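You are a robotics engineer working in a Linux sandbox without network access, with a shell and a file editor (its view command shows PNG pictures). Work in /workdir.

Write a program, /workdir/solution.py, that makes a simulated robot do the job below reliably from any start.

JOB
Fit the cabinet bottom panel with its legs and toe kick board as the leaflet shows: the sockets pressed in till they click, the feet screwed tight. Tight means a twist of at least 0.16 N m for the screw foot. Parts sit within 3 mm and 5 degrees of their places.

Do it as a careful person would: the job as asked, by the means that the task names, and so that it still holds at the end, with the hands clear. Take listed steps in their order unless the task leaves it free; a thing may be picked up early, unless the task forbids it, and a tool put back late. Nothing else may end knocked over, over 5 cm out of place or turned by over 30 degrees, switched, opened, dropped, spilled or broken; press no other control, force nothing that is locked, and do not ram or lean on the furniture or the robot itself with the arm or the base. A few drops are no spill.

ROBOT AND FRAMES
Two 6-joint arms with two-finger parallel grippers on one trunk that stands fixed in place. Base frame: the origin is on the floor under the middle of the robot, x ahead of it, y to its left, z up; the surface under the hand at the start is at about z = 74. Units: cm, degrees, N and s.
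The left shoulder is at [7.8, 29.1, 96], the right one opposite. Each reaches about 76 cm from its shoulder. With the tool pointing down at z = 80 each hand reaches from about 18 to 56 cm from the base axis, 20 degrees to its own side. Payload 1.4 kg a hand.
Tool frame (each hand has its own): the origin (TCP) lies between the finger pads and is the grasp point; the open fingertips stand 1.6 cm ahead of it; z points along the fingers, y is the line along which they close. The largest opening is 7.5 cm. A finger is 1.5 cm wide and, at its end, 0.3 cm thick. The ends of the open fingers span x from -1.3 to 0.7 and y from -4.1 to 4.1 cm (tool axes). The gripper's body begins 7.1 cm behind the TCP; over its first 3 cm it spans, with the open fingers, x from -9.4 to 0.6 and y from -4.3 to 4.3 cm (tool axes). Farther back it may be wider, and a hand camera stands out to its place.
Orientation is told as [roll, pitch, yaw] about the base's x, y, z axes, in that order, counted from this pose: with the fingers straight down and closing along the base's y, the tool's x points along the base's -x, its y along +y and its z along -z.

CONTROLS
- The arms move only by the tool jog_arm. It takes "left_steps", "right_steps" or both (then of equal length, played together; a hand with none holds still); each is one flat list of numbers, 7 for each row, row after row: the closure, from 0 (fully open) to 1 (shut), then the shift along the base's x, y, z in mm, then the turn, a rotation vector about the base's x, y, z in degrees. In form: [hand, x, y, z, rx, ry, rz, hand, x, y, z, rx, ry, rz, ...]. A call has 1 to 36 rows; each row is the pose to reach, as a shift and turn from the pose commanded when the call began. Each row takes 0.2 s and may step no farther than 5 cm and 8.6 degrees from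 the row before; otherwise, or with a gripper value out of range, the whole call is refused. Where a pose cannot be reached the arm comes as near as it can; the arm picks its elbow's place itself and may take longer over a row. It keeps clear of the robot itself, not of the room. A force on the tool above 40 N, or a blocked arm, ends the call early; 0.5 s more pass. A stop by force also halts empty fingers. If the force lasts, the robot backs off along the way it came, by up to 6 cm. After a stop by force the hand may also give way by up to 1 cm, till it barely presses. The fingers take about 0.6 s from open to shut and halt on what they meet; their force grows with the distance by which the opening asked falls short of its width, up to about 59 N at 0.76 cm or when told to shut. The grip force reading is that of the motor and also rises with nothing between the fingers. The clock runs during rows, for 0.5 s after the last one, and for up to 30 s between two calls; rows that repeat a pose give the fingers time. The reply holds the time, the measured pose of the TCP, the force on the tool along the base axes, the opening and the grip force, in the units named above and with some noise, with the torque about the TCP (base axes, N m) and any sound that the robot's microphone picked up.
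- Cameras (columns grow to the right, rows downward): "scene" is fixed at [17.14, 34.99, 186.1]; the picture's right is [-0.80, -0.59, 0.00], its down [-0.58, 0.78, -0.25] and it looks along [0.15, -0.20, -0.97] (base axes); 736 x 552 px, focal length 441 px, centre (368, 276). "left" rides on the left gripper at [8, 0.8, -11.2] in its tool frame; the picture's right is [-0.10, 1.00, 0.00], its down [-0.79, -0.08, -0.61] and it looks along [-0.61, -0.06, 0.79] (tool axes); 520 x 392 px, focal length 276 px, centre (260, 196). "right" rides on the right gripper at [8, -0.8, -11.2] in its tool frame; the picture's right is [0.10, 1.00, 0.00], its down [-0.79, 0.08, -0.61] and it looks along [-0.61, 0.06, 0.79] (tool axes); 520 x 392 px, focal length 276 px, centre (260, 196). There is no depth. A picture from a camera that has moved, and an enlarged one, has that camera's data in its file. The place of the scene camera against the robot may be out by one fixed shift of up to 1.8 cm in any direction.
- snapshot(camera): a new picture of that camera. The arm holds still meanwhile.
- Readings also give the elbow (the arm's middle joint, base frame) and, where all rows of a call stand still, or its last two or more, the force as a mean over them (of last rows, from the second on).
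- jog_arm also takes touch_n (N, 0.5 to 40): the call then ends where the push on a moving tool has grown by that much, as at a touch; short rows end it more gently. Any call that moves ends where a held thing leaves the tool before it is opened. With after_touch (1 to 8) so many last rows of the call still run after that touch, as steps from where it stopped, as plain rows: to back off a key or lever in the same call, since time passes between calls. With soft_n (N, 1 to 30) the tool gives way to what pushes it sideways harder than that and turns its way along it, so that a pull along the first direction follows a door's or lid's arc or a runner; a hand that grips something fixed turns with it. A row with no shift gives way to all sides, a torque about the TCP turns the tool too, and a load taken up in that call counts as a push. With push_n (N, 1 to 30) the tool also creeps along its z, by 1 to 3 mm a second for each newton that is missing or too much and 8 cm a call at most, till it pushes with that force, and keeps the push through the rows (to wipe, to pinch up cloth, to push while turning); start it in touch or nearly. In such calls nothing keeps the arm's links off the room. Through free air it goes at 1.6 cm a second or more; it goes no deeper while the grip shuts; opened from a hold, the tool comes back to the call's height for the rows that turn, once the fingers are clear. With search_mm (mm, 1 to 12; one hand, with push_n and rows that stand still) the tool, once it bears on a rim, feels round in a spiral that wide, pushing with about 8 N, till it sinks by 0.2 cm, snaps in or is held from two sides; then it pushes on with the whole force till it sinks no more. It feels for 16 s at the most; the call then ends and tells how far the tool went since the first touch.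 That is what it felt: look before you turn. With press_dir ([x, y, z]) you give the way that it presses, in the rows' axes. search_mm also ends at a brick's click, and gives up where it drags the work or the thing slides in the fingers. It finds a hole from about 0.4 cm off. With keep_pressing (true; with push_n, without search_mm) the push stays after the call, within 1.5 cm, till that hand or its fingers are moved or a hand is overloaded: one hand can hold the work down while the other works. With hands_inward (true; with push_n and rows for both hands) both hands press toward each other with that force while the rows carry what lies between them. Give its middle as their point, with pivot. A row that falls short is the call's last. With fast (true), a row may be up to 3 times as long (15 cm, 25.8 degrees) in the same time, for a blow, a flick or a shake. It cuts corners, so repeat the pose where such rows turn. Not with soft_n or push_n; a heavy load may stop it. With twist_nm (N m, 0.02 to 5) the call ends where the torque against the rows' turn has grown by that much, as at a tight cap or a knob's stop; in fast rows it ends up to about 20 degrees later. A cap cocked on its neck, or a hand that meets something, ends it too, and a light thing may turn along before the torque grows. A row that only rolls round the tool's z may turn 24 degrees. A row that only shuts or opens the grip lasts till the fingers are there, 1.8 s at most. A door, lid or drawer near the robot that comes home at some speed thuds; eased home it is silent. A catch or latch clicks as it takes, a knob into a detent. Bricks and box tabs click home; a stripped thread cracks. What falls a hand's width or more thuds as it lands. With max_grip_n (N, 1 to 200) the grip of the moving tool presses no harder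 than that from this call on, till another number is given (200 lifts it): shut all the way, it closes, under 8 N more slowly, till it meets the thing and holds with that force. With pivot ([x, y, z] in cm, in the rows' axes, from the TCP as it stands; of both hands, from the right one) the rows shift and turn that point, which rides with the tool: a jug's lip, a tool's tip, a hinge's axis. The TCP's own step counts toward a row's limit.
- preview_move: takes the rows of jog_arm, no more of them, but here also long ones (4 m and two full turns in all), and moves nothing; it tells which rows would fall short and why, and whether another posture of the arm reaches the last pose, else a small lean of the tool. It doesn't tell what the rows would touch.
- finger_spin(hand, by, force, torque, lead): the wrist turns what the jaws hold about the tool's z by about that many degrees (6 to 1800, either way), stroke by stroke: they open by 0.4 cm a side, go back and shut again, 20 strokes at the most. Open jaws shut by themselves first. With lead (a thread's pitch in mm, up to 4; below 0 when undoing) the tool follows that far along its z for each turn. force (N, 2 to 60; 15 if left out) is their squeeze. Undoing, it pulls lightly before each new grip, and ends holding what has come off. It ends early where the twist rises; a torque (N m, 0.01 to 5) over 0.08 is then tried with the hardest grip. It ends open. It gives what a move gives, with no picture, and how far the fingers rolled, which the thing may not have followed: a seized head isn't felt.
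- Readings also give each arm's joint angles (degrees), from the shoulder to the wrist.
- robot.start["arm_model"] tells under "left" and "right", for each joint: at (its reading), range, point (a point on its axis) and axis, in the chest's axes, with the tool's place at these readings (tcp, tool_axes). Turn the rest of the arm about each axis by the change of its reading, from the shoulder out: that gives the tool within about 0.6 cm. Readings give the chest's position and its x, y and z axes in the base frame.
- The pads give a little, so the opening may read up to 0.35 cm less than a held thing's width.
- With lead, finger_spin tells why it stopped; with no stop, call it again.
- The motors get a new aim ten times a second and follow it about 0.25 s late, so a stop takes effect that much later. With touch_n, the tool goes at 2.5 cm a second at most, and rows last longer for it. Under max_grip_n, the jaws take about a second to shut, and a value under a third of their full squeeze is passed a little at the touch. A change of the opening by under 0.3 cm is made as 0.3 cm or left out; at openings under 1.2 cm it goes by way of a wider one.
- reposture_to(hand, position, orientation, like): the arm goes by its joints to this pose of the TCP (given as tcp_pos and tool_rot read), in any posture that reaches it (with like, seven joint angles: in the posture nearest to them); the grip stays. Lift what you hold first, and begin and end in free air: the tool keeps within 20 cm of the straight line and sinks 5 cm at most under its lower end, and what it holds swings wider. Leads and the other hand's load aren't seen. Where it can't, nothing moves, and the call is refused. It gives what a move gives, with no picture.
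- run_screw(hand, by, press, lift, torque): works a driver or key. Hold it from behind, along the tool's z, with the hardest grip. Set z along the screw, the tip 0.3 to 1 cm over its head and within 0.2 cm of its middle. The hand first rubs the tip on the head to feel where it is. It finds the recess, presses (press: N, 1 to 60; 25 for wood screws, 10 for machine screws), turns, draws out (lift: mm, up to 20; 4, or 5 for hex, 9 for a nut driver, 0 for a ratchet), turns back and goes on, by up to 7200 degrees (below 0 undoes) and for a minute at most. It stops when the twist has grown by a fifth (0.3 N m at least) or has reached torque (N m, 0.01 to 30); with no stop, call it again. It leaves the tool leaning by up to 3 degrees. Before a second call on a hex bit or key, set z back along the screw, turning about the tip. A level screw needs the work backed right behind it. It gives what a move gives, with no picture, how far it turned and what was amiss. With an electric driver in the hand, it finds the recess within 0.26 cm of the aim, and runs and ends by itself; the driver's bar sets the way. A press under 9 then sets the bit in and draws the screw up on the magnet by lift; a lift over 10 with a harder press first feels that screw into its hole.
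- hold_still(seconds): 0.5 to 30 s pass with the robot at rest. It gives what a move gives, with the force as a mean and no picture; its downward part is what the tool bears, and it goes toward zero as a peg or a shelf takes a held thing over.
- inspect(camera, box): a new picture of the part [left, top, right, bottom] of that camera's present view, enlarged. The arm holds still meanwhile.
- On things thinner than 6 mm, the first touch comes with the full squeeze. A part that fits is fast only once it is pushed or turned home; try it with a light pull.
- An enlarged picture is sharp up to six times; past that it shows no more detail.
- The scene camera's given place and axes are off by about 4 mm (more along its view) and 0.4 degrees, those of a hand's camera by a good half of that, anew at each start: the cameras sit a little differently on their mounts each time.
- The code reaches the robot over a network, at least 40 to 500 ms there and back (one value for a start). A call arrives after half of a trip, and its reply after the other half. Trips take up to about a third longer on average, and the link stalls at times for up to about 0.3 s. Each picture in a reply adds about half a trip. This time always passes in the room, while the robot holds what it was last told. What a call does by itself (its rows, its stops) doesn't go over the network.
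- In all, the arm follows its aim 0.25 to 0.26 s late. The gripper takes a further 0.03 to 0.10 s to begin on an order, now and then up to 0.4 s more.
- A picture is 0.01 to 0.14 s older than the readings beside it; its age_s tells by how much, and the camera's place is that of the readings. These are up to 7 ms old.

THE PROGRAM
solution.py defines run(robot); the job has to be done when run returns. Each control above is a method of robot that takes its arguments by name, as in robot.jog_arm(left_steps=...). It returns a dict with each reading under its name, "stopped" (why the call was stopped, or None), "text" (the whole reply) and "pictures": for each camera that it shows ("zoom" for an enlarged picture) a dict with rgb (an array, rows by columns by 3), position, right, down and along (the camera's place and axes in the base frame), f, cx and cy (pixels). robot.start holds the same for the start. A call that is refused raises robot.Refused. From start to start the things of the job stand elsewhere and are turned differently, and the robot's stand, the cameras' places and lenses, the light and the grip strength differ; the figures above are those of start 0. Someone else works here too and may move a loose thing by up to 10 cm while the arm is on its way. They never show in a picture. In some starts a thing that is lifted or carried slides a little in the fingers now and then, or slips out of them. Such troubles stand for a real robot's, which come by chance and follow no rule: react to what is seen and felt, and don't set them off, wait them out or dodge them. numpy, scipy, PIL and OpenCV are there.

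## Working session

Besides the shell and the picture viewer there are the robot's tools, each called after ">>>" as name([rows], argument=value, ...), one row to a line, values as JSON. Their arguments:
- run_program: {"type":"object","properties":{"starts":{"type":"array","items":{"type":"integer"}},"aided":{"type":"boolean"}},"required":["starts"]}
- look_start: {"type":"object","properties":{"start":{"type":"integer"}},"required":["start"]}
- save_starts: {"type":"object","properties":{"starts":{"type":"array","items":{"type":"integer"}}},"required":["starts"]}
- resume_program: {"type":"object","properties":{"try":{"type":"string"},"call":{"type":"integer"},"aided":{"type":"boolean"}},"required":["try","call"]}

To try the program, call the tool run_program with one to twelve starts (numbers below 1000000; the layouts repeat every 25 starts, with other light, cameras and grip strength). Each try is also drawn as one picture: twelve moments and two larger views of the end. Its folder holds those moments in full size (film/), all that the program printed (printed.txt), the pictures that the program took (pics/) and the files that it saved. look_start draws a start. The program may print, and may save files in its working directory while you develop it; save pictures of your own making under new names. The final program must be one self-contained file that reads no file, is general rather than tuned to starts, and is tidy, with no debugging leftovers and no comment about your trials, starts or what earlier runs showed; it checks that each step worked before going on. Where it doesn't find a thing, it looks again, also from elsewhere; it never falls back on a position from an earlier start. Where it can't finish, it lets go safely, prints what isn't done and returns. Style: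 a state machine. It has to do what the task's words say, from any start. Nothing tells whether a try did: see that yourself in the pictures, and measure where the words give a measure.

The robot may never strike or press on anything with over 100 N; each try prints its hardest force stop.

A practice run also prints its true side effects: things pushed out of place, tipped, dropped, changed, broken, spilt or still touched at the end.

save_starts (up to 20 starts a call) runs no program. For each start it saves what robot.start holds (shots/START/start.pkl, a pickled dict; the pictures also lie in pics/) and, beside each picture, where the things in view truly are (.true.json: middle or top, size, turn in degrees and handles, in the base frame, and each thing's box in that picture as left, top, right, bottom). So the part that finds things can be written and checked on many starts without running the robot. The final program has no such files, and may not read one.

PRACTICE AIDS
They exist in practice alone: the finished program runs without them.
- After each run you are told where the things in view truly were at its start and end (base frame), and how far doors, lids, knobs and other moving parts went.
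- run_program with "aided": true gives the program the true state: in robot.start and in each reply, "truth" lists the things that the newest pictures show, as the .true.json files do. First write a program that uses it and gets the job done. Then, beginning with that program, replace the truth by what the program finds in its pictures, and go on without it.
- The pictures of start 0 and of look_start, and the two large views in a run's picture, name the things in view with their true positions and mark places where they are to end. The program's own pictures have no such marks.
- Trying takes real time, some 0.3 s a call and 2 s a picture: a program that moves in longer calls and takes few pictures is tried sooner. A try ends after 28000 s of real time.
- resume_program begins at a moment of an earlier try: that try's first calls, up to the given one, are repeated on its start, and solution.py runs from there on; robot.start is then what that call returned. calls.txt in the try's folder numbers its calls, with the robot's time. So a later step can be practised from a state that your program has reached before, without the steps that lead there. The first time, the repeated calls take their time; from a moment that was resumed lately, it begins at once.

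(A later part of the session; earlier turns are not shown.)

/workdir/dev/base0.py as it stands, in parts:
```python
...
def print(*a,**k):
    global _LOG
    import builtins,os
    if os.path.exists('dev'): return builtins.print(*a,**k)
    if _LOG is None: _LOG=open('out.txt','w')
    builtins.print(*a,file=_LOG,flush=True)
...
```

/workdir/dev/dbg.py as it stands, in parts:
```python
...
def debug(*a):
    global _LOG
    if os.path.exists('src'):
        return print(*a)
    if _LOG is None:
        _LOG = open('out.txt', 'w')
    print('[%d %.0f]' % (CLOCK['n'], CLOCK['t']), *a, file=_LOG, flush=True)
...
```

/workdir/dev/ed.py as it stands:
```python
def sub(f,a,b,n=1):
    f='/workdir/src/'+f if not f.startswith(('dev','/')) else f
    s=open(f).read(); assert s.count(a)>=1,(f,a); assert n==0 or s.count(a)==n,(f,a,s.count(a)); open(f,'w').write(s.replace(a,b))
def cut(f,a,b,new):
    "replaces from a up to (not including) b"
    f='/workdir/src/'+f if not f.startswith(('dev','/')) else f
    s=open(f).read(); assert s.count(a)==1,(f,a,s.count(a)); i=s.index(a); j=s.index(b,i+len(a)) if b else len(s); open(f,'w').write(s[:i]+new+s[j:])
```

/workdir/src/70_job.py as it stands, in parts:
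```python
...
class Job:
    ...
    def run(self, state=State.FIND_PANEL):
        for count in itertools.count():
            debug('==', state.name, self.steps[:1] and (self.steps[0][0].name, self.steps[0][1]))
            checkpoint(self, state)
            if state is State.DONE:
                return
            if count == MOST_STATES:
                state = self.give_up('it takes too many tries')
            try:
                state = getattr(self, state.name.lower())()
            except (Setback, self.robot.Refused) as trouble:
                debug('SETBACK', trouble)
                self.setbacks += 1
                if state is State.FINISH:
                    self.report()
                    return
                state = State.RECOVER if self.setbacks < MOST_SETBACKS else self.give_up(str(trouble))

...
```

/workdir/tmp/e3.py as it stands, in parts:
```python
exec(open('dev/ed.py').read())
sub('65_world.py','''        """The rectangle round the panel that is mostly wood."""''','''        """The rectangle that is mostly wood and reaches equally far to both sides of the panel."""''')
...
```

```bash
cd /workdir; sed -n 520,800p src/70_job.py; cat dev/dbg.py
```

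```text
        part = self.part
        self.grip.let_go()
        self.grip = None
        if pressed:
            return State.VERIFY
        part.failures, part.seated = part.failures + 1, True
        return State.CHOOSE if part.failures < MOST_ENTRIES else self.give_up(f'the {part.kind.name} does not click')

    def press_home(self):
        grip, kind = self.grip, self.part.kind
        if kind is SOCKETS:
            inside = grip.offset[2] < grip.entry.inside
            for force in (18, 23, 27, 31, 35) if inside else (18, 25):
                if not (grip.arm.clicked or grip.arm.stopped):
                    grip.press(grip.offset[2], force)
            if not grip.arm.clicked:
                return self.leave(pressed=False) if inside and grip.arm.stopped else self.draw_back()
        elif kind is not FEET:
            for force in (2, 2, 2, 2, 4, 7, 11):
                if grip.offset[2] > 0.25:
                    grip.press(max(grip.offset[2] - 2, -0.2), force)
            if grip.offset[2] > 0.45:
                if kind is LEGS:
                    grip.take_anew()
                return self.draw_back()
        if kind is CLIPS:
            self.true_clip()
        return self.leave()

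    def true_clip(self):
        """Turns the held clip till its eye points straight to the front."""
        grip, world = self.grip, self.world
        for _ in range(4):
            view = grip.arm.look()
            grip.refit(view, world)
            self.see_panel(view)
            error = wrapped(yaw_of(grip.frame) - yaw_of(world.panel) - 180)
            debug('  clip error %.1f' % error, truth_of(self, grip.part, grip.frame))
            if abs(error) < 0.7:
                return
            grip.goal = grip.goal @ turn('z', -error)
            grip.press(grip.offset[2], 0.5, 2)

    def verify(self):
        """Looks whether the part sits on its seat."""
        part, world, (kind, station) = self.part, self.world, self.steps[0]
        seat, clicked = inv(world.panel) @ self.move.target, kind is SOCKETS and self.arm.clicked
        raised = pose(1.25 * UP * (kind is FEET))
        for bearing in (None, 90, -90):
            view = self.arm.look() if bearing is None else self.look_at(part.middle, (26, 32), 45, bearing)
            if view:
                self.see_panel(view)
                part.frame, part.sunk = world.panel @ seat @ raised, bool(kind.sunk)
                askew = self.clip_turn(view, part, station) if kind is CLIPS else 0
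                part.frame = part.frame @ turn('z', askew)
                score, weight = world.evidence([view], part.shape, part.frame, part)
                debug('  verify %.2f %.2f' % (score, weight), part.middle, truth_of(self, part))
                keep('verify', view, [(kind.shape, part.frame)])
                if score > 0.45 and 3.5 < abs(askew) < 30 and bearing is None and part.failures < 2:
                    part.failures, part.seated = part.failures + 1, True
                    return State.GRASP
                if clicked or score > 0.45:
                    world.loose.remove(part)
                    world.fitted[kind.name, station] = part
                    if kind is not FEET:
                        self.steps.pop(0)
                    return State.CHOOSE
        return self.lose(part)

    def screw(self):
        """Turns a foot in, stroke by stroke, and tightens it."""
        part, world, (kind, station) = self.part, self.world, self.steps[0]
        arm, grips = choose_stroke(self.arms, part.frame, world.obstacles(part))
        if not arm:
            choice = self.clear_way([part])
            if not choice:
                return self.give_up('there is no room to turn a foot')
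            self.part, self.move = choice
            return State.APPROACH
        hold, point = FEET.holds[0], part.frame[:3, 3]
        self.use(arm)
        arm.open_to(hold.width + hold.play)
        travel(arm, backed_off(part.frame @ grips[0]), self.obstacles())
        view = arm.look()
        self.see_panel(view)
        hidden = world.hiding(view, part.shape, part.frame, part)
        found = fit(view, part.shape, part.frame, [0.3, 0.3, 0.2, 1, 1, 0.1], hidden, 0.6)
        debug('  stroke', arm.name, 7.5 * (len(grips) - 1), 'tilt %.0f' % lean_of(grips[0] @ turn('x', 180)), step_between(part.frame, found.frame), '%.2f %.2f %.2f' % found[2:])
        keep('foot', view, [(FOOT, found.frame)], hidden)
        foot = shifted(part.frame, (found.frame[:3, 3] - part.frame[:3, 3]) * [0.5, 0.5, 0] * (found.support > 0.5))
        lowest = world.seats(kind, station)[0][2, 3]

        def aims(tools, force):
            return [arm.aim_for(foot @ tool, -force * UP, foot[:3, 3]) for tool in tools]

        arm.line(backed_off(foot @ grips[0], 0.5), foot @ grips[0])
        free_twist, turns = 0.1, 0.0
        while turns < 9:
            arm.work_fingers(0)
            if not grips_something(arm, hold):
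                raise Setback('the fingers missed the foot')
            stopped = arm.play(aims(grips[1:], 3), twist_nm=0.25)
            reached = int(np.argmin([norm(step_between(foot @ grip, arm.tool)[3:]) for grip in grips]))
            turns += reached * 7.5 / 360
            debug('  turned %.2f' % turns, 'twist', arm.twist, step_between(foot @ grips[reached], arm.tool), 'F %.1f' % arm.pressing(), arm.width, stopped and stopped[:60])
            if stopped and self.tighten(foot, max(TIGHT_TWIST, free_twist + 0.28)):
                arm.work_fingers(hold.width + hold.play)
                arm.line(backed_off(arm.tool))
                part.frame = shifted(part.frame, (lowest - part.frame[2, 3]) * UP)
                self.steps.pop(0)
                return State.CHOOSE
            free_twist = free_twist if stopped else arm.twist
            part.frame = shifted(part.frame, -min(0.2 * reached * 7.5 / 360, part.frame[2, 3] - lowest) * UP)
            foot[2, 3] = part.frame[2, 3]
            arm.open_to(6.0)
            arm.play(aims([grips[reached]] * 2, 0))
            if arm.play(aims(grips[reached::-2], 0) + aims(grips[:1], 0), fast=True):
                raise Setback('the hand was stopped on its way round the foot')
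            arm.settle()
        del world.fitted[kind.name, station]
        world.loose.append(part)
        raise Setback('the foot does not get tight')

    def tighten(self, foot, twist):
        """Turns the held foot on by single degrees; whether the twist has come up."""
        arm = self.arm
        tool, point = arm.tool, pose(foot[:3, 3])
        for angle in range(1, 22):
            arm.play([arm.aim_for(point @ turn('z', -angle) @ inv(point) @ tool, -min(4 * angle, 8) * UP, foot[:3, 3])])
            debug('  tighten', angle, arm.twist, 'F %.1f' % arm.pressing(), step_between(tool, arm.tool))
            if arm.twist >= twist:
                arm.play([arm.joints_at(arm.tool)] * 2)
                return True
        return False

    # ---- hanging the board

    def follow_board(self):
        """Takes from the scene camera how the board lies in the fingers, since the hand's camera sees neither end."""
        grip = self.grip
        frame = self.see_board(self.scene_view(self.world.panel[:3, 3] + 4 * UP), grip.frame)
        if frame is not None:
            grip.held = inv(self.arm.tool) @ frame
        grip.goal = self.world.seats(BOARDS, 2)[0]

    def comb(self):
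        """Strokes both clips parallel with the board's pins, from one side and then from the other."""
        grip, sweep = self.grip, BOARDS.sweep
        self.arm.settle()
        grip.move_by([sweep, 0.2, 2.6])
        self.follow_board()
        grip.move_by([sweep, 0.4, 2.4], [sweep, 0.4, 0.6])
        grip.stand_level()
        self.follow_board()
        grip.move_by([sweep, 0.4, 0.6], [PIN_GAP - 0.2, 0, 0.6])
        eyes = grip.place[0] - PIN_GAP
        grip.move_by([2, 0, 0.6], [2, 0, 2.4], [-sweep, 0, 2.4], [-sweep, 0.4, 0.6], [eyes + 0.3 - PIN_GAP, 0, 0.6])
        return State.HANG

    def hang(self):
        """Sets the pins on the inner rims of the eyes and draws them outward till they drop in."""
        grip, entry = self.grip, self.grip.entry
        eyes = grip.place[0] + PIN_GAP
        inward, low = 0.15 + 0.1 * (self.entries % 4), entry.touch - 0.6
        grip.move_by([eyes - 2, 0, 0.6], [eyes - 2, 0, 2.6], [eyes, inward, 2.6], [eyes, inward, 2.1], [eyes, inward, 1.7])
        debug('  over', truth_now(self))
        grip.push(np.linspace([eyes, inward, 1.7], [eyes, inward, low], 6), np.outer([0, 0, 0, 0, 0.3, 0.7], -entry.force * UP))
        if grip.place[2] > entry.inside:
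            grip.push(np.linspace([eyes, inward, low], [eyes, -1.2, low], 12), np.outer(np.tile([1, 0.2], 6), -entry.force * UP))
        if grip.place[2] < entry.inside and grip.place[1] > -0.7:
            for force in (1, 2, 2, 4):
                if grip.place[2] > 0.2:
                    grip.push(np.linspace(grip.place, [grip.place[0], 0, -0.2], 4), [-force * UP] * 4)
        debug('  HANG', self.entries, grip.place, truth_now(self))
        return State.TRUE_BOARD if grip.place[2] < 0.3 and grip.place[1] > -0.7 else self.lift_board()

    def lift_board(self):
        self.grip.move_by([*self.grip.place[:2], 2.6])
        self.entries += 1
        if self.entries > MOST_ENTRIES:
            raise Setback('the pins do not go into the eyes')
        return State.COMB

    def true_board(self):
        """Swings the board on its clips till it stands flush with the panel's ends."""
        grip = self.grip
        grip.move_by([0, 0, 0.4])
        self.follow_board()
        for _ in range(6):
            grip.push([[0, 0, 0]] * 3, np.outer([0, 0.5, 0.5], -UP))
            if abs(grip.place[0]) < 0.07 and abs(grip.place[1]) < 0.12:
                break
            grip.move_by([0, 0, 0.4])
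        debug('  TRUED', grip.place, grip.offset[3:], truth_now(self))
        grip.let_go()
        self.grip = None
        return State.VERIFY_BOARD

    def verify_board(self):
        """Looks, with the hands clear, whether the board stands on its seat and both eyes lie under its pins."""
        part, world = self.part, self.world
        for arm in self.arms:
            self.park(arm)
        part.frame, view = world.seats(BOARDS, 2)[0], self.scene_view(world.panel[:3, 3] + 4 * UP)
        frame = self.see_board(view, part.frame)
        if frame is None:
            return self.lose(part)
        part.frame, part.examined = frame, True
        along, across, *_, askew = step_between(np.eye(4), inv(world.seats(BOARDS, 2)[0]) @ frame)
        turns = [self.clip_turn(view, world.fitted['clip', station], station) for station in (2, 3)]
        part.seated = max(np.abs(turns)) < 12 and abs(across) < 0.4
        if part.seated:
            along += self.board_error
            self.board_error = CLIP_TRUST * (along - EYE_X * np.radians(np.mean(turns)))
            along -= self.board_error
        debug('  VERIFY %.2f %.2f %.2f error %.2f' % (along, across, askew, self.board_error), np.array(turns), truth_all(self))
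        if part.seated and abs(along) < min(0.11 + 0.03 * part.failures, 0.25) and abs(across) < 0.22 and abs(askew) < 1.2:
            world.loose.remove(part)
            world.fitted['board', 2] = part
            self.steps.pop(0)
            return State.CHOOSE
        part.failures, self.setbacks = part.failures + 1, self.setbacks + 1
        part.seated &= part.failures % 4 > 0
        return State.CHOOSE if self.setbacks < MOST_SETBACKS else self.give_up('the board does not stay in its place')

    # ---- after a setback, and at the end

    def recover(self):
        """Gets the hand clear; a part that it still holds is put back, one that it has lost is looked for."""
        arm, grip, part = self.arm, self.grip, self.part
        if grip and grips_something(arm, grip.hold):
            part.failures, grip.mishaps = part.failures + 1, grip.mishaps + 1
            arm.settle()
            if grip.mishaps < 4:
                arm.line(shifted(arm.tool, LIFT * UP))
                self.redirect(direct=False)
                return State.CARRY
            if grip.mishaps < 6:
                grip.lower()
        self.grip, arm.weight, shut = None, 0.0, arm.closure == 1
        if grip:
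            part.frame = grip.frame
        arm.work_fingers(min(max(arm.width, self.move.hold.width if self.move else 0) + 1.5, FULL_OPENING))
        arm.line(backed_off(arm.tool, 0.7 if arm.tool[2, 3] < TABLE_Z + 14 else 0.1))
        arm.reposture(arm.aim)
        if not self.world:
            self.calibrated = []
            return State.FIND_PANEL
        if len(self.calibrated) < 2:
            return State.CALIBRATE
        if part not in self.world.loose:
            return State.CHOOSE
        if self.move.final and norm((part.frame - self.move.target)[:2, 3]) < 2.5:
            arm.clicked = False
            return State.VERIFY_BOARD if part.kind is BOARDS else State.VERIFY
        if not grip:
            part.shunned.append(part.frame @ self.move.grip)
        if not (grip or shut):
            return State.CHOOSE
        return self.lose(part, self.scene_view(part.middle) if part.kind is BOARDS else None)

    def finish(self):
        """Puts down what a hand still holds, takes the hands clear and tells what is left to do."""
        if self.grip:
            grip, self.grip.goal = self.grip, self.part.frame
            travel(grip.arm, grip.tool_for(LIFT), self.obstacles(), grip.load)
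            grip.press(0, 2, 8, (0, 0))
            grip.let_go()
            self.grip = None
        if self.world:
            for arm in self.arms:
                self.park(arm)
        self.report()
        return State.DONE


def run(robot):
    Job(robot).run()


# ---- development aids
import os, pickle, time
np.set_printoptions(precision=2, suppress=True, linewidth=200)
_LOG = None
CLOCK = {'t': 0, 'n': 0}
def debug(*a):
    global _LOG
    if os.path.exists('src'):
        return print(*a)
    if _LOG is None:
        _LOG = open('out.txt', 'w')
    print('[%d %.0f]' % (CLOCK['n'], CLOCK['t']), *a, file=_LOG, flush=True)
class Spy:
    def __init__(s, robot):
        s.truth = None; s._r = robot; s.start = robot.start; s.Refused = robot.Refused; s.last = robot.start
    def __getattr__(s, name):
        def call(**k):
            r = getattr(s._r, name)(**k); CLOCK['n'] += 1; CLOCK['t'] = r.get('time_s', CLOCK['t']); s.last = r
            if r.get('truth') is not None and 'pictures' in r and r['pictures']: s.truth = CLOCK['truth'] = r['truth']
            extra = {a: b for a, b in r.items() if not a.startswith(('left', 'right', 'chest', 'text', 'time_s', 'pictures', 'truth', 'both')) and b is not None}
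            extra = {a: b for a, b in extra.items() if 'joints allow' not in a and not a.startswith(('stopped in', 'stops so'))}
            if STOP.get('raw') and name == 'jog_arm':
                h = 'left' if 'left_steps' in k else 'right'
                debug('   raw', len(k[h + '_steps']) // 7, np.array(k[h + '_steps'][-6:]), 'pos', np.array(r[h + '_tcp_pos']), np.array(r[h + '_tool_rot']), 'F', np.array(r[h + '_contact_force']), 'T', np.array(r[h + '_wrist_torque']), 'J', np.array(r[h + '_joint angles']))
                if STOP['raw'] > 1: debug('   text', r['text'].replace('\n', ' | '))
            if extra and name not in ('snapshot', 'inspect'): debug('   reply', name, extra)
            return r
        return call
def keep(tag, view, items, hidden=None):
    "saves an overlay picture"
    if os.path.exists('src'): return
    im = (255 * (view.rgb / 255) ** .6).astype('uint8')[..., ::-1].copy()
    hidden = view.hidden if hidden is None else hidden
    im[(hidden > 0) & (cv2.erode(hidden, np.ones((3, 3), 'uint8')) == 0)] = (255, 120, 0)
    k = 2 if im.shape[1] < 600 else 1.5
    im = cv2.resize(im, None, fx=k, fy=k, interpolation=cv2.INTER_CUBIC)
    for sh, T in items:
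        P, _, ol = sh.seen_from(apply(inv(T), view.eye))
        for p, s in zip(view.project(apply(T, P)) * k - .5, ol):
            if abs(p).max() < 5000: cv2.circle(im, tuple(int(x) for x in p * 8), 7, (0, 0, 255) if s else (0, 255, 0), -1, cv2.LINE_AA, 3)
    cv2.imwrite('k%04d_%s.jpg' % (CLOCK['n'], tag), im, [1, 85])
    if tag in STOP.get('views', ()):
        names = {id(v): n for n, v in globals().items() if isinstance(v, Shape)}; names.update({id(k.sunk): k.name + ' sunk' for k in ALL_KINDS.values()})
        stash('V' + tag, dict(frame=view.frame, focal=view.focal, centre=view.centre, white=view.white, rgb=view.rgb.astype('uint8'), hidden=np.packbits(view.hidden), mask=np.packbits(hidden), items=[(names.get(id(s)), T) for s, T in items], truth=CLOCK.get('truth')))
def stash(tag, obj):
    if not os.path.exists('src'): pickle.dump(obj, open('s%04d_%s.pkl' % (CLOCK['n'], tag), 'wb'))
def why_short(arm, path, width, load, obstacles):
    tools = np.array([true_tool(arm.side, joints, arm.errors) for joints in path])
    points, radii = robot_points(arm.side, tools, width)
    if load is not None:
        points, radii = np.concatenate([points, apply(tools, load)], 1), np.r_[radii, np.zeros(len(load))]
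    things = obstacles.supports + obstacles.others
    gaps = clearance(points, radii, things, table=True); k = 1 + gaps[1:-1].argmin()
    names = {id(v): n for n, v in globals().items() if isinstance(v, Shape)}
    g = min((float(clearance(points[k], radii, [t])), names.get(id(t[0]), '?')) for t in things)
    ball = np.argmin(clearance(points[k][:, None], radii[:, None], things))
    return 'k%d gap %.1f ends %.1f %.1f %s ball %d at %s' % (k, gaps[k], gaps[0], gaps[-1], g[1], ball, points[k][ball])
TRUE_NAMES = {'leg socket': 'socket', 'plinth leg': 'leg', 'kick clip': 'clip', 'screw foot': 'foot', 'toe kick board': 'board', 'leg holder': 'leg holder', 'socket holder': 'socket holder', 'cabinet bottom panel': 'panel'}
ALL_KINDS = {k.name: k for k in [SOCKETS, LEGS, CLIPS, FEET, BOARDS] + HOLDERS}
def truth_of(job, part, frame=None):
    T = getattr(job.robot, 'truth', None) or []
    mid = apply(part.frame if frame is None else frame, part.kind.shape.middle)
    mine = [t for t in T if TRUE_NAMES.get(t['name']) == part.kind.name]
    if not mine: return ''
    t = min(mine, key=lambda t: norm(np.array(t['centre']) - mid)); P = [p for p in T if p['name'].startswith('cab')]
    return 'TRUE %s yaw %s tilt %s' % (t['centre'], t['yaw'], t['tilt']) + (' panel %s %s' % (P[0]['centre'][:2], P[0]['yaw']) if P else '')
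def truth_all(job):
    T = getattr(job.robot, 'truth', None) or []
    P = [t for t in T if t['name'].startswith('cab')]
    P = CLOCK['P'] = P or CLOCK.get('P')
    if not P: return 'TRUE no panel'
    F = inv(pose(np.array(P[0]['centre']) + 0.9 * UP, rot_about('z', P[0]['yaw'] + 90)))
    out = []
    for name, tag in (('toe kick board', 'B'), ('kick clip', 'c'), ('screw foot', 'f')):
        for t in sorted((t for t in T if t['name'] == name), key=lambda t: t['centre'][1]):
            p = apply(F, t['centre'])
            if abs(p[0]) < 14 and abs(p[1]) < 14 and p[0] < 0: out.append('%s %.1f %.1f %.1f' % (tag, *p) + (' /%.0f' % wrapped(t['yaw'] - P[0]['yaw']) if tag != 'f' else '') + (' tilt %s' % t['tilt'] if t['tilt'] else ''))
    return 'TRUE ' + ' | '.join(out)
def truth_now(job):
    if not job.robot.start.get('truth'): return ''
    job.robot.inspect(camera='scene', box=job.scene.wide.box(job.world.panel[:3, 3], 44)); return truth_all(job)
def show_world(job, views):
    w = job.world
    for p in w.loose: debug('  W', p.kind.name, p.middle, 'yaw %.0f lean %.0f' % (yaw_of(p.frame), lean_of(p.frame)), p.sunk)
    debug('  missing', {k: w.missing(v) for k, v in ALL_KINDS.items() if w.missing(v)})
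    if views: keep('world', views[-1], [t for p in w.loose for t in p.things] + [(PANEL, w.panel)] + w.fixtures[1:])
    if not w.fitted: stash('W', (w.panel, [(p.kind.name, p.frame, p.sunk) for p in w.loose], w.fixtures[1][1], w.table))
def _part(p): return dict(vars(p), kind=p.kind.name, read_from=[] if p.kind is BOARDS else p.read_from)
def _unpart(d):
    p = Part(ALL_KINDS[d['kind']], d['frame']); vars(p).update(d); p.kind = ALL_KINDS[d['kind']]; return p
class Enough(BaseException): pass
STOP = {}
def checkpoint(job, state):
    if state is State.CHOOSE:
        w = job.world
        stash('J', dict(arms=[{k: v for k, v in vars(a).items() if k != 'robot'} for a in job.arms], scene=(job.scene.correction, job.scene.white),
                        panel=w.panel, grid=w.grid, table=w.table, leaflet=w.fixtures[1][1], loose=[_part(p) for p in w.loose],
                        fitted={k: _part(p) for k, p in w.fitted.items()}, left=len(job.steps), lumps=[T for _, T in w.lumps], racks=[T for _, T in w.racks], missed=[_part(p) for p in w.missed], steps=[(k.name, s) for k, s in job.steps], arm=job.arms.index(job.arm), clock=dict(CLOCK)))
        if len(job.steps) <= STOP.get('left', -1): raise Enough()
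    if CLOCK['t'] > STOP.get('t', 1e9) or job.setbacks > STOP.get('setbacks', 99): raise Enough()
def revive(robot, f):
    D = pickle.load(open(f, 'rb')); job = Job(robot)
    for a, d in zip(job.arms, D['arms']): vars(a).update(d); a.ordered = d.get('ordered', a.aim)
    job.scene.correction, job.scene.white = D['scene']; w = job.world = World(D['panel']); w.grid, w.table = D['grid'], D['table']
    w.fixtures[1] = (LEAFLET, D['leaflet']); w.loose = [_unpart(p) for p in D['loose']]; w.fitted = {k: _unpart(p) for k, p in D['fitted'].items()}
    w.racks = [(RACK, T) for T in D.get('racks', [])]; w.missed = [_unpart(p) for p in D.get('missed', [])]
    w.lumps = [(LUMP, T) for T in D.get('lumps', [])]; job.steps = [(ALL_KINDS[k], s) for k, s in D['steps']] if 'steps' in D else job.steps[len(job.steps) - D['left']:]; job.arm = job.arms[D['arm']]; job.calibrated = list(job.arms); CLOCK.update(D['clock'])
    return job
```

```bash
cd /workdir; cat > dev/clean.py <<'EOF'
"""src/*.py without the development aids -> final.py"""
import ast, glob, re
text = ''.join(open(f).read() for f in sorted(glob.glob('src/*.py')))
AIDS = {'debug', 'keep', 'stash', 'checkpoint', 'show_world'}
def is_aid(n): return isinstance(n, ast.Expr) and isinstance(n.value, ast.Call) and getattr(n.value.func, 'id', '') in AIDS
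drop = set()
for n in ast.walk(ast.parse(text)):
    if is_aid(n) or (isinstance(n, ast.If) and not n.orelse and all(map(is_aid, n.body))):
        drop |= set(range(n.lineno, n.end_lineno + 1))
out = ''.join(l for k, l in enumerate(text.splitlines(True), 1) if k not in drop)
assert not re.search(r'\b(debug|keep|stash|checkpoint|show_world|truth\w*|why_short)\(', out)
open('final.py', 'w').write(out)
print(len(drop), 'lines dropped;', out.count('\n'), 'left')
EOF
python - <<'EOF'
exec(open('dev/ed.py').read())
sub('70_job.py', "except (Setback, self.robot.Refused) as trouble:", "except (Setback, self.robot.Refused, ValueError, IndexError) as trouble:")
sub('70_job.py', "debug('SETBACK', trouble)", "debug('SETBACK', trouble, '' if isinstance(trouble, (Setback, self.robot.Refused)) else __import__('traceback').format_exc())")
EOF
python dev/clean.py; python -m pyflakes final.py; awk 'length>150' final.py | wc -l; sh dev/mk.sh "t=2600"
```

```text
59 lines dropped; 2447 left
0
built
python3.13: No module named pyflakes
```

>>> run_program(starts=[305,307,317,319,320,321,322,323,324,302,304,312])

```text
start 305: the program ran to its end; ended at 1673 s after 855 calls; force stops 0; side effects: none; picture: runs/047_start305/film.png
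truly, at the start (base frame, cm): plinth leg middle [52.8, -46.0, 77.8], turned 118.0 degrees; plinth leg middle [66.1, -24.5, 77.8], turned 84.0 degrees; plinth leg middle [34.5, -23.5, 77.8], turned -106.0 degrees; plinth leg middle [69.1, -6.7, 77.8], turned 157.0 degrees; kick clip middle [67.7, 19.6, 74.8], turned 139.0 degrees; kick clip middle [34.9, 12.7, 74.8], turned -23.0 degrees; toe kick board middle [58.0, -53.5, 79.4], turned 8.0 degrees; screw foot middle [32.5, -29.4, 75.6], turned -4.0 degrees; leg socket middle [50.2, 12.6, 76.6], turned -92.0 degrees; screw foot middle [38.3, -40.2, 75.8], turned -90.0 degrees; leg socket middle [38.9, 24.3, 75.8], turned 95.0 degrees; screw foot middle [34.1, -16.9, 75.6], turned -83.0 degrees; leg socket middle [68.2, 0.4, 75.8], turned 1.0 degrees; screw foot middle [71.2, -38.0, 75.6], turned 87.0 degrees; leg holder middle [50.0, -36.2, 74.9], turned -90.0 degrees; cabinet bottom panel middle [49.9, -10.0, 74.9], turned -90.0 degrees
truly, at the end (base frame, cm): plinth leg middle [56.2, -20.5, 80.6], turned 180.0 degrees; plinth leg middle [44.6, 0.7, 80.6], turned 89.0 degrees; plinth leg middle [56.4, 0.5, 80.6], turned -90.0 degrees; plinth leg middle [44.3, -20.4, 80.6], turned 180.0 degrees; kick clip middle [43.1, -20.3, 79.2], turned -92.0 degrees; kick clip middle [43.3, 0.7, 79.2], turned -90.0 degrees; toe kick board middle [39.8, -9.8, 80.6], turned -90.0 degrees; leg socket middle [56.4, 0.5, 76.6], turned -91.0 degrees; screw foot middle [56.2, -20.6, 84.5], turned -37.0 degrees; leg socket middle [56.2, -20.5, 76.6], turned 89.0 degrees; screw foot middle [44.6, 0.7, 84.5], turned 1.0 degrees; leg socket middle [44.6, 0.7, 76.6], turned 89.0 degrees; screw foot middle [56.4, 0.5, 84.5], turned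 -24.0 degrees; leg socket middle [44.4, -20.4, 76.6], turned -91.0 degrees; screw foot middle [44.3, -20.4, 84.5], turned 85.0 degrees
All parts are fitted.

start 307: the program ran to its end; ended at 1479 s after 742 calls; force stops 0; side effects: none; picture: runs/047_start307/film.png
truly, at the start (base frame, cm): plinth leg middle [39.6, -25.3, 75.5], turned 93.0 degrees; plinth leg middle [57.2, 8.3, 77.8], turned -27.0 degrees; plinth leg middle [59.4, -25.0, 75.5], turned 45.0 degrees; plinth leg middle [58.1, -4.7, 77.8], turned -142.0 degrees; kick clip middle [22.5, 41.8, 74.8], turned -1.0 degrees; kick clip middle [29.6, 33.7, 74.8], turned -170.0 degrees; toe kick board middle [38.9, -31.8, 79.4], turned 0.0 degrees; leg socket middle [43.0, 55.4, 75.8], turned 126.0 degrees; screw foot middle [24.3, -12.9, 75.7], turned -62.0 degrees; leg socket middle [64.0, 44.3, 75.8], turned -112.0 degrees; screw foot middle [41.9, -42.4, 75.6], turned -111.0 degrees; leg socket middle [58.4, 35.8, 75.8], turned -50.0 degrees; screw foot middle [36.1, -12.2, 75.8], turned -90.0 degrees; leg socket middle [23.7, 19.7, 75.8], turned -136.0 degrees; screw foot middle [36.1, -20.2, 75.8], turned -90.0 degrees; leg holder middle [40.0, -16.2, 74.9], turned -90.0 degrees
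truly, at the end (base frame, cm): plinth leg middle [34.9, -0.5, 80.6], turned 180.0 degrees; plinth leg middle [46.7, 20.4, 80.6], turned -90.0 degrees; plinth leg middle [34.8, 20.5, 80.6], turned 180.0 degrees; plinth leg middle [46.7, -0.5, 80.6], turned 178.0 degrees; kick clip middle [33.6, -0.6, 79.2], turned -89.0 degrees; kick clip middle [33.6, 20.5, 79.2], turned -89.0 degrees; toe kick board middle [30.2, 9.9, 80.6], turned -90.0 degrees; leg socket middle [46.7, 20.4, 76.6], turned 90.0 degrees; screw foot middle [46.7, 20.4, 84.5], turned -31.0 degrees; leg socket middle [34.9, -0.5, 76.6], turned 90.0 degrees; screw foot middle [46.7, -0.5, 84.5], turned -84.0 degrees; leg socket middle [46.7, -0.5, 76.6], turned -90.0 degrees; screw foot middle [34.8, 20.5, 84.5], turned -84.0 degrees; leg socket middle [34.9, 20.4, 76.6], turned -90.0 degrees; screw foot middle [34.9, -0.5, 84.5], turned -30.0 degrees
All parts are fitted.

start 317: the program ran to its end; ended at 1833 s after 757 calls; force stops 0; side effects: none; picture: runs/047_start317/film.png
truly, at the start (base frame, cm): plinth leg middle [56.9, 13.3, 77.8], turned 76.0 degrees; plinth leg middle [21.0, -24.3, 77.8], turned 120.0 degrees; plinth leg middle [51.0, -12.2, 78.0], turned -90.0 degrees; plinth leg middle [61.9, -10.7, 77.8], turned -95.0 degrees; kick clip middle [30.7, 38.1, 74.8], turned -91.0 degrees; kick clip middle [31.6, 31.0, 74.8], turned 55.0 degrees; toe kick board middle [42.6, -31.1, 79.4], turned -9.0 degrees; leg socket middle [33.2, 53.8, 75.8], turned -179.0 degrees; screw foot middle [23.6, 6.5, 75.6], turned 112.0 degrees; leg socket middle [22.8, 38.5, 75.8], turned -88.0 degrees; screw foot middle [23.0, -9.9, 75.6], turned -93.0 degrees;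 leg socket middle [59.9, 27.0, 75.8], turned -59.0 degrees; screw foot middle [55.5, -22.0, 75.7], turned 77.0 degrees; leg socket middle [50.3, 54.2, 75.8], turned -176.0 degrees; screw foot middle [36.1, -20.2, 75.8], turned -90.0 degrees; leg holder middle [40.0, -16.2, 74.9], turned -90.0 degrees
truly, at the end (base frame, cm): plinth leg middle [46.4, 20.4, 80.6], turned 91.0 degrees; plinth leg middle [34.9, -0.8, 80.6], turned -89.0 degrees; plinth leg middle [46.7, -0.6, 80.6], turned -89.0 degrees; plinth leg middle [34.5, 20.2, 80.6], turned -89.0 degrees; kick clip middle [33.4, 20.3, 79.2], turned -91.0 degrees; kick clip middle [33.7, -0.7, 79.2], turned -91.0 degrees; toe kick board middle [30.1, 9.7, 80.6], turned -89.0 degrees; leg socket middle [46.3, 20.4, 76.6], turned 91.0 degrees; screw foot middle [46.4, 20.4, 84.5], turned 144.0 degrees; leg socket middle [34.9, -0.8, 76.6], turned -89.0 degrees; screw foot middle [34.9, -0.8, 84.5], turned 13.0 degrees; leg socket middle [34.5, 20.2, 76.6], turned -89.0 degrees; screw foot middle [46.7, -0.6, 84.5], turned 106.0 degrees; leg socket middle [46.7, -0.6, 76.6], turned 91.0 degrees; screw foot middle [34.5, 20.2, 84.5], turned -93.0 degrees
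All parts are fitted.

start 319: the program ran to its end; ended at 1536 s after 731 calls; force stops 0; side effects: none; picture: runs/047_start319/film.png
truly, at the start (base frame, cm): plinth leg middle [61.3, 22.3, 77.8], turned 115.0 degrees; plinth leg middle [22.2, 13.1, 77.8], turned -134.0 degrees; plinth leg middle [58.7, 32.9, 77.8], turned 94.0 degrees; plinth leg middle [62.4, 14.9, 77.8], turned 176.0 degrees; kick clip middle [27.8, 64.4, 74.8], turned -10.0 degrees; kick clip middle [33.0, 51.7, 74.8], turned -45.0 degrees; toe kick board middle [38.0, -23.8, 78.8], turned -179.0 degrees; leg socket middle [39.2, 70.6, 75.8], turned -66.0 degrees; screw foot middle [67.3, 4.3, 75.6], turned 161.0 degrees; leg socket middle [42.2, 50.9, 76.6], turned -90.0 degrees; screw foot middle [23.4, -3.4, 75.6], turned -77.0 degrees; leg socket middle [60.2, 59.8, 75.8], turned 93.0 degrees; leg socket middle [55.2, 72.7, 75.8], turned 142.0 degrees; screw foot middle [36.1, -0.2, 75.8], turned -90.0 degrees; leg holder middle [40.0, 3.8, 74.9], turned -90.0 degrees; board holder middle [40.0, -11.5, 75.2], turned -180.0 degrees
truly, at the end (base frame, cm): plinth leg middle [46.8, 19.3, 80.6], turned 90.0 degrees; plinth leg middle [35.1, 19.4, 80.6], turned 179.0 degrees; plinth leg middle [47.0, 40.3, 80.6], turned 88.0 degrees; plinth leg middle [35.3, 40.4, 80.6], turned 179.0 degrees; kick clip middle [34.1, 40.5, 79.2], turned -94.0 degrees; kick clip middle [33.9, 19.5, 79.2], turned -95.0 degrees; toe kick board middle [30.7, 30.1, 80.6], turned -91.0 degrees; leg socket middle [46.8, 19.3, 76.6], turned -91.0 degrees; screw foot middle [35.3, 40.4, 84.5], turned 158.0 degrees; leg socket middle [47.0, 40.3, 76.6], turned -91.0 degrees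; screw foot middle [35.1, 19.4, 84.5], turned -48.0 degrees; leg socket middle [35.2, 40.4, 76.6], turned 89.0 degrees; screw foot middle [46.8, 19.3, 84.5], turned -114.0 degrees; leg socket middle [35.0, 19.4, 76.6], turned 89.0 degrees; screw foot middle [47.0, 40.3, 84.5], turned -93.0 degrees; cabinet bottom panel middle [39.8, 29.9, 74.9], turned -91.0 degrees
All parts are fitted.

start 320: the program ran to its end; ended at 1281 s after 683 calls; force stops 0; side effects: none; picture: runs/047_start320/film.png
truly, at the start (base frame, cm): plinth leg middle [62.9, 24.8, 77.8], turned -176.0 degrees; plinth leg middle [61.4, 7.8, 77.8], turned -134.0 degrees; plinth leg middle [52.4, -15.2, 77.8], turned -80.0 degrees; plinth leg middle [66.8, -4.8, 77.8], turned 106.0 degrees; kick clip middle [31.2, 44.3, 74.8], turned 157.0 degrees; kick clip middle [34.2, 58.0, 74.8], turned 58.0 degrees; toe kick board middle [45.0, -24.6, 79.4], turned -16.0 degrees; leg socket middle [29.2, 31.3, 75.8], turned 95.0 degrees; screw foot middle [28.2, -1.3, 75.6], turned 132.0 degrees; leg socket middle [62.9, 15.4, 75.8], turned 173.0 degrees; screw foot middle [28.0, -14.4, 75.6], turned 109.0 degrees; leg socket middle [44.9, 65.0, 75.8], turned 1.0 degrees; screw foot middle [29.5, 12.8, 75.6], turned 96.0 degrees; leg socket middle [66.9, 54.5, 75.8], turned -80.0 degrees; screw foot middle [42.6, -9.8, 75.8], turned -89.0 degrees; cabinet bottom panel middle [44.9, 20.0, 74.9], turned -90.0 degrees
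truly, at the end (base frame, cm): plinth leg middle [51.6, 30.3, 80.6], turned 179.0 degrees; plinth leg middle [39.8, 30.5, 80.6], turned 179.0 degrees; plinth leg middle [51.2, 9.3, 80.6], turned -1.0 degrees; plinth leg middle [39.4, 9.5, 80.6], turned 179.0 degrees; kick clip middle [38.3, 9.5, 79.2], turned -91.0 degrees; kick clip middle [38.7, 30.5, 79.2], turned -91.0 degrees; toe kick board middle [35.0, 20.1, 80.6], turned -91.0 degrees; leg socket middle [51.6, 30.2, 76.6], turned 89.0 degrees; screw foot middle [39.8, 30.5, 84.5], turned -84.0 degrees; leg socket middle [39.8, 30.5, 76.6], turned -91.0 degrees; screw foot middle [51.2, 9.3, 84.5], turned 166.0 degrees; leg socket middle [51.2, 9.3, 76.6], turned -91.0 degrees; screw foot middle [51.6, 30.3, 84.5], turned -173.0 degrees; leg socket middle [39.4, 9.5, 76.6], turned -91.0 degrees; screw foot middle [39.4, 9.5, 84.5], turned -1.0 degrees
All parts are fitted.

start 321: the program ran to its end; ended at 1405 s after 709 calls; force stops 0; side effects: none; picture: runs/047_start321/film.png
truly, at the start (base frame, cm): plinth leg middle [58.6, -14.4, 77.8], turned 166.0 degrees; plinth leg middle [31.6, -27.5, 77.8], turned 1.0 degrees; plinth leg middle [54.7, 7.5, 77.8], turned -14.0 degrees; plinth leg middle [55.5, 0.6, 77.8], turned 120.0 degrees; kick clip middle [29.8, 45.5, 74.8], turned -18.0 degrees; kick clip middle [27.0, 35.9, 74.8], turned -115.0 degrees; toe kick board middle [50.2, -27.2, 79.4], turned 19.0 degrees; leg socket middle [57.0, 40.1, 75.8], turned -88.0 degrees; screw foot middle [24.1, -6.1, 75.6], turned -81.0 degrees; leg socket middle [46.0, 57.7, 75.8], turned -87.0 degrees; screw foot middle [28.3, -15.2, 75.8], turned -90.0 degrees; leg socket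 middle [32.5, 56.0, 75.8], turned 109.0 degrees; screw foot middle [36.1, -7.2, 75.8], turned -90.0 degrees; leg socket middle [49.3, 38.7, 76.6], turned -90.0 degrees; screw foot middle [24.0, 1.0, 75.6], turned 164.0 degrees; leg holder middle [40.0, -11.2, 74.9], turned -90.0 degrees
truly, at the end (base frame, cm): plinth leg middle [34.6, 4.6, 80.6], turned 180.0 degrees; plinth leg middle [46.4, 4.4, 80.6], turned 89.0 degrees; plinth leg middle [46.8, 25.4, 80.6], turned -3.0 degrees; plinth leg middle [35.0, 25.6, 80.6], turned 88.0 degrees; kick clip middle [33.8, 25.6, 79.2], turned -93.0 degrees; kick clip middle [33.3, 4.6, 79.2], turned -93.0 degrees; toe kick board middle [30.1, 15.4, 80.6], turned -91.0 degrees; leg socket middle [34.6, 4.6, 76.6], turned -91.0 degrees; screw foot middle [34.6, 4.6, 84.5], turned -79.0 degrees; leg socket middle [35.0, 25.6, 76.6], turned -91.0 degrees; screw foot middle [46.4, 4.4, 84.5], turned -71.0 degrees; leg socket middle [46.8, 25.3, 76.6], turned 89.0 degrees; screw foot middle [46.8, 25.4, 84.5], turned -51.0 degrees; leg socket middle [46.4, 4.3, 76.6], turned -91.0 degrees; screw foot middle [35.0, 25.6, 84.5], turned 164.0 degrees
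All parts are fitted.

start 322: the program ran to its end; ended at 1518 s after 744 calls; force stops 0; side effects: none; picture: runs/047_start322/film.png
truly, at the start (base frame, cm): plinth leg middle [29.9, 11.7, 77.8], turned -56.0 degrees; plinth leg middle [62.0, 22.0, 77.8], turned -50.0 degrees; plinth leg middle [62.4, 3.5, 77.8], turned 179.0 degrees; plinth leg middle [47.8, -22.5, 75.9], turned -172.0 degrees; kick clip middle [27.8, 23.8, 74.8], turned 4.0 degrees; kick clip middle [31.7, 37.9, 74.8], turned 77.0 degrees; toe kick board middle [43.3, -38.0, 78.8], turned 179.0 degrees; leg socket middle [64.6, 35.3, 75.8], turned -93.0 degrees; screw foot middle [33.3, -7.2, 75.8], turned -90.0 degrees; leg socket middle [48.5, 36.0, 76.6], turned -81.0 degrees; screw foot middle [29.2, -14.0, 75.7], turned -15.0 degrees; leg socket middle [55.1, 45.7, 76.6], turned -81.0 degrees; screw foot middle [62.4, -26.6, 75.6], turned 69.0 degrees; leg socket middle [32.3, 53.1, 75.8], turned -40.0 degrees; screw foot middle [69.7, -15.7, 75.6], turned -87.0 degrees; leg holder middle [45.0, -11.2, 74.9], turned -90.0 degrees
truly, at the end (base frame, cm): plinth leg middle [51.4, 25.6, 80.6], turned -2.0 degrees; plinth leg middle [51.2, 4.6, 80.6], turned -90.0 degrees; plinth leg middle [39.6, 25.7, 80.6], turned 179.0 degrees; plinth leg middle [39.4, 4.7, 80.6], turned 180.0 degrees; kick clip middle [38.3, 25.6, 79.2], turned -87.0 degrees; kick clip middle [38.1, 4.7, 79.2], turned -87.0 degrees; toe kick board middle [34.8, 15.1, 80.6], turned -91.0 degrees; leg socket middle [39.4, 4.7, 76.6], turned -90.0 degrees; screw foot middle [51.4, 25.6, 84.5], turned -37.0 degrees; leg socket middle [51.4, 25.6, 76.6], turned 90.0 degrees; screw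 foot middle [39.6, 25.7, 84.5], turned 12.0 degrees; leg socket middle [39.6, 25.7, 76.6], turned -90.0 degrees; screw foot middle [51.2, 4.6, 84.5], turned 129.0 degrees; leg socket middle [51.2, 4.6, 76.6], turned -90.0 degrees; screw foot middle [39.4, 4.7, 84.5], turned -88.0 degrees
All parts are fitted.

start 323: the program ran to its end; ended at 1356 s after 684 calls; force stops 0; side effects: none; picture: runs/047_start323/film.png
truly, at the start (base frame, cm): plinth leg middle [61.7, -3.4, 77.8], turned 84.0 degrees; plinth leg middle [55.3, 14.6, 77.8], turned 43.0 degrees; plinth leg middle [61.3, -22.5, 77.8], turned -90.0 degrees; plinth leg middle [55.1, -3.9, 77.8], turned 17.0 degrees; kick clip middle [24.8, 41.8, 74.8], turned 150.0 degrees; kick clip middle [36.8, 55.3, 74.8], turned 108.0 degrees; toe kick board middle [39.8, -28.1, 79.4], turned -3.0 degrees; leg socket middle [33.6, 34.3, 75.8], turned -111.0 degrees; screw foot middle [36.9, -43.8, 75.6], turned -18.0 degrees; leg socket middle [24.4, 15.3, 75.8], turned -98.0 degrees; screw foot middle [22.9, 0.2, 75.6], turned -31.0 degrees; leg socket middle [60.5, 43.4, 75.8], turned 173.0 degrees; screw foot middle [60.5, -13.1, 75.6], turned -169.0 degrees; leg socket middle [59.4, 27.2, 75.8], turned 40.0 degrees; screw foot middle [36.1, -20.2, 75.8], turned -90.0 degrees; leg holder middle [40.0, -16.2, 74.9], turned -90.0 degrees
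truly, at the end (base frame, cm): plinth leg middle [34.9, -0.9, 80.6], turned 180.0 degrees; plinth leg middle [46.3, 20.4, 80.6], turned 1.0 degrees; plinth leg middle [34.5, 20.2, 80.6], turned 1.0 degrees; plinth leg middle [46.7, -0.6, 80.6], turned 1.0 degrees; kick clip middle [33.7, -0.9, 79.2], turned -91.0 degrees; kick clip middle [33.2, 20.2, 79.2], turned -89.0 degrees; toe kick board middle [30.0, 9.6, 80.6], turned -89.0 degrees; leg socket middle [46.3, 20.4, 76.6], turned -89.0 degrees; screw foot middle [46.7, -0.6, 84.5], turned -48.0 degrees; leg socket middle [35.0, -0.9, 76.6], turned 91.0 degrees; screw foot middle [34.9, -0.9, 84.5], turned 109.0 degrees; leg socket middle [34.5, 20.1, 76.6], turned 91.0 degrees; screw foot middle [34.5, 20.2, 84.5], turned -138.0 degrees; leg socket middle [46.8, -0.6, 76.6], turned -89.0 degrees; screw foot middle [46.3, 20.4, 84.5], turned -94.0 degrees
All parts are fitted.

start 324: the program ran to its end; ended at 1428 s after 749 calls; force stops 0; side effects: none; picture: runs/047_start324/film.png
truly, at the start (base frame, cm): plinth leg middle [61.3, -4.4, 77.8], turned -10.0 degrees; plinth leg middle [25.4, 11.5, 77.8], turned 71.0 degrees; plinth leg middle [57.2, 19.1, 77.8], turned -4.0 degrees; plinth leg middle [62.5, -10.7, 77.8], turned -140.0 degrees; kick clip middle [33.2, 62.6, 74.8], turned -113.0 degrees; kick clip middle [26.0, 41.1, 74.8], turned 38.0 degrees; toe kick board middle [37.2, -19.9, 79.4], turned 1.0 degrees; leg socket middle [33.9, 47.4, 75.8], turned 178.0 degrees; screw foot middle [60.7, 9.9, 75.6], turned -124.0 degrees; leg socket middle [55.8, 29.0, 75.8], turned 76.0 degrees; screw foot middle [24.5, -11.5, 75.7], turned 130.0 degrees; leg socket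 middle [42.6, 63.1, 75.8], turned -72.0 degrees; screw foot middle [46.7, -30.2, 75.6], turned -160.0 degrees; leg socket middle [62.3, 47.4, 75.8], turned -37.0 degrees; screw foot middle [36.1, -10.2, 75.8], turned -90.0 degrees; board holder middle [37.2, -20.9, 75.2], turned -179.0 degrees
truly, at the end (base frame, cm): plinth leg middle [34.7, 30.1, 80.6], turned 91.0 degrees; plinth leg middle [46.5, 30.3, 80.6], turned 90.0 degrees; plinth leg middle [46.7, 9.3, 80.6], turned 0.0 degrees; plinth leg middle [34.9, 9.1, 80.6], turned -89.0 degrees; kick clip middle [33.4, 30.1, 79.2], turned -90.0 degrees; kick clip middle [33.7, 9.1, 79.2], turned -89.0 degrees; toe kick board middle [30.1, 19.6, 80.6], turned -89.0 degrees; leg socket middle [34.7, 30.1, 76.6], turned -89.0 degrees; screw foot middle [34.7, 30.1, 84.5], turned -116.0 degrees; leg socket middle [46.5, 30.3, 76.6], turned 91.0 degrees; screw foot middle [46.7, 9.3, 84.5], turned 158.0 degrees; leg socket middle [46.7, 9.3, 76.6], turned -89.0 degrees; screw foot middle [34.9, 9.1, 84.5], turned -97.0 degrees; leg socket middle [34.9, 9.2, 76.6], turned -89.0 degrees; screw foot middle [46.5, 30.3, 84.5], turned -62.0 degrees
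All parts are fitted.

start 302: the program ran to its end; ended at 1796 s after 774 calls; force stops 0; side effects: none; picture: runs/047_start302/film.png
truly, at the start (base frame, cm): plinth leg middle [66.1, 8.5, 77.8], turned -127.0 degrees; plinth leg middle [67.1, -2.1, 77.8], turned -43.0 degrees; plinth leg middle [68.2, -18.0, 77.8], turned 53.0 degrees; plinth leg middle [70.0, -25.9, 75.5], turned -95.0 degrees; kick clip middle [40.4, 53.8, 74.8], turned -107.0 degrees; kick clip middle [38.0, 40.4, 74.8], turned 179.0 degrees; toe kick board middle [55.5, -30.6, 79.4], turned 2.0 degrees; leg socket middle [52.3, 39.3, 76.6], turned -86.0 degrees; screw foot middle [33.1, -4.7, 75.6], turned -110.0 degrees; leg socket middle [52.8, 30.7, 76.6], turned -86.0 degrees; screw foot middle [37.0, -21.0, 75.8], turned -94.0 degrees; leg socket middle [36.7, 31.2, 75.8], turned 84.0 degrees; screw foot middle [33.4, -13.3, 75.7], turned -114.0 degrees; leg socket middle [59.3, 50.1, 75.8], turned -12.0 degrees; screw foot middle [44.8, -21.5, 75.8], turned -94.0 degrees; socket holder middle [56.5, 35.2, 74.9], turned -86.0 degrees
truly, at the end (base frame, cm): plinth leg middle [56.5, 20.6, 80.6], turned -90.0 degrees; plinth leg middle [44.7, 20.4, 80.6], turned 0.0 degrees; plinth leg middle [56.7, -0.4, 80.6], turned 91.0 degrees; plinth leg middle [44.9, -0.5, 80.6], turned -90.0 degrees; kick clip middle [43.5, 20.3, 79.2], turned -86.0 degrees; kick clip middle [43.7, -0.6, 79.2], turned -85.0 degrees; toe kick board middle [40.2, 9.6, 80.6], turned -90.0 degrees; leg socket middle [56.7, -0.5, 76.6], turned -90.0 degrees; screw foot middle [56.5, 20.6, 84.5], turned -9.0 degrees; leg socket middle [56.6, 20.5, 76.6], turned -90.0 degrees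; screw foot middle [56.7, -0.4, 84.5], turned -94.0 degrees; leg socket middle [44.8, 20.4, 76.6], turned 90.0 degrees; screw foot middle [44.7, 20.4, 84.5], turned -110.0 degrees; leg socket middle [44.9, -0.5, 76.6], turned -90.0 degrees; screw foot middle [44.9, -0.5, 84.5], turned -66.0 degrees
All parts are fitted.

start 304: the program ran to its end; ended at 1324 s after 725 calls; force stops 0; side effects: none; picture: runs/047_start304/film.png
truly, at the start (base frame, cm): plinth leg middle [55.9, 8.9, 77.8], turned 35.0 degrees; plinth leg middle [57.6, 15.2, 77.8], turned -169.0 degrees; plinth leg middle [56.6, 2.7, 77.8], turned -109.0 degrees; plinth leg middle [22.6, 12.5, 77.8], turned 62.0 degrees; kick clip middle [30.3, 53.0, 74.8], turned -49.0 degrees; kick clip middle [33.1, 44.2, 74.8], turned -135.0 degrees; toe kick board middle [38.7, -24.8, 79.4], turned 5.0 degrees; leg socket middle [23.8, 37.1, 75.8], turned -114.0 degrees; screw foot middle [29.9, -4.9, 75.8], turned -89.0 degrees; leg socket middle [58.8, 63.1, 75.8], turned -79.0 degrees; screw foot middle [23.1, -10.5, 75.6], turned 96.0 degrees; leg socket middle [36.5, 65.6, 75.8], turned -95.0 degrees; screw foot middle [58.3, -11.6, 75.6], turned -7.0 degrees; leg socket middle [56.7, 28.7, 75.8], turned -75.0 degrees; screw foot middle [37.9, -12.7, 75.8], turned -89.0 degrees; cabinet bottom panel middle [39.9, 20.0, 74.9], turned -90.0 degrees
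truly, at the end (base frame, cm): plinth leg middle [34.9, 30.5, 80.6], turned 0.0 degrees; plinth leg middle [46.6, 9.5, 80.6], turned 178.0 degrees; plinth leg middle [34.7, 9.5, 80.6], turned 180.0 degrees; plinth leg middle [46.7, 30.5, 80.6], turned 89.0 degrees; kick clip middle [33.6, 9.5, 79.2], turned -90.0 degrees; kick clip middle [33.7, 30.5, 79.2], turned -91.0 degrees; toe kick board middle [30.3, 20.1, 80.6], turned -91.0 degrees; leg socket middle [34.9, 30.5, 76.6], turned 90.0 degrees; screw foot middle [46.6, 9.5, 84.5], turned -97.0 degrees; leg socket middle [34.8, 9.5, 76.6], turned -90.0 degrees; screw foot middle [46.7, 30.5, 84.5], turned 124.0 degrees; leg socket middle [46.7, 30.4, 76.6], turned -90.0 degrees; screw foot middle [34.7, 9.5, 84.5], turned -8.0 degrees; leg socket middle [46.6, 9.5, 76.6], turned -90.0 degrees; screw foot middle [34.9, 30.5, 84.5], turned -91.0 degrees
All parts are fitted.

start 312: the program ran to its end; ended at 906 s after 376 calls; force stops 0; side effects: none; picture: runs/047_start312/film.png
truly, at the start (base frame, cm): plinth leg middle [37.7, -30.7, 77.8], turned 177.0 degrees; plinth leg middle [61.1, 9.5, 77.8], turned -14.0 degrees; plinth leg middle [62.6, 3.9, 77.8], turned 18.0 degrees; plinth leg middle [44.5, -15.8, 75.5], turned 106.0 degrees; kick clip middle [37.2, 59.7, 74.8], turned -173.0 degrees; kick clip middle [61.6, 29.7, 74.8], turned 116.0 degrees; toe kick board middle [45.0, -20.5, 79.4], turned 0.0 degrees; leg socket middle [47.0, 51.3, 76.6], turned -90.0 degrees; screw foot middle [28.8, 0.4, 75.6], turned 20.0 degrees; leg socket middle [66.0, 58.3, 75.8], turned 131.0 degrees; screw foot middle [33.3, -10.2, 75.8], turned -90.0 degrees; leg socket middle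 [38.8, 42.9, 75.8], turned 6.0 degrees; screw foot middle [41.1, -2.2, 75.8], turned -90.0 degrees; leg socket middle [55.0, 42.7, 76.6], turned -90.0 degrees; screw foot middle [64.2, -11.5, 75.6], turned -62.0 degrees; leg holder middle [45.0, -6.2, 74.9], turned -90.0 degrees
truly, at the end (base frame, cm): plinth leg middle [51.6, 9.4, 80.6], turned 180.0 degrees; plinth leg middle [51.8, 30.4, 80.6], turned -1.0 degrees; plinth leg middle [40.0, 30.5, 80.6], turned 90.0 degrees; kick clip middle [37.2, 59.7, 74.8], turned -173.0 degrees; kick clip middle [29.4, 13.0, 74.8], turned 29.0 degrees; toe kick board middle [44.9, -13.2, 78.3], turned 1.0 degrees; leg socket middle [51.6, 9.4, 76.6], turned -91.0 degrees; screw foot middle [28.8, 0.4, 75.6], turned 20.0 degrees; leg socket middle [39.8, 9.5, 76.6], turned 89.0 degrees; screw foot middle [28.8, 22.6, 75.6], turned -61.0 degrees; leg socket middle [51.8, 30.4, 76.6], turned 89.0 degrees; screw foot middle [29.1, 34.7, 75.6], turned -21.0 degrees; leg socket middle [40.0, 30.5, 76.6], turned -91.0 degrees; screw foot middle [64.2, -11.5, 75.6], turned -62.0 degrees
Not done: leg at station 4
Not done: clip at station 3
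Not done: clip at station 4
Not done: foot at station 1
Not done: foot at station 2
Not done: foot at station 3
Not done: foot at station 4
Not done: board
Gave up: no leg is to be found
```

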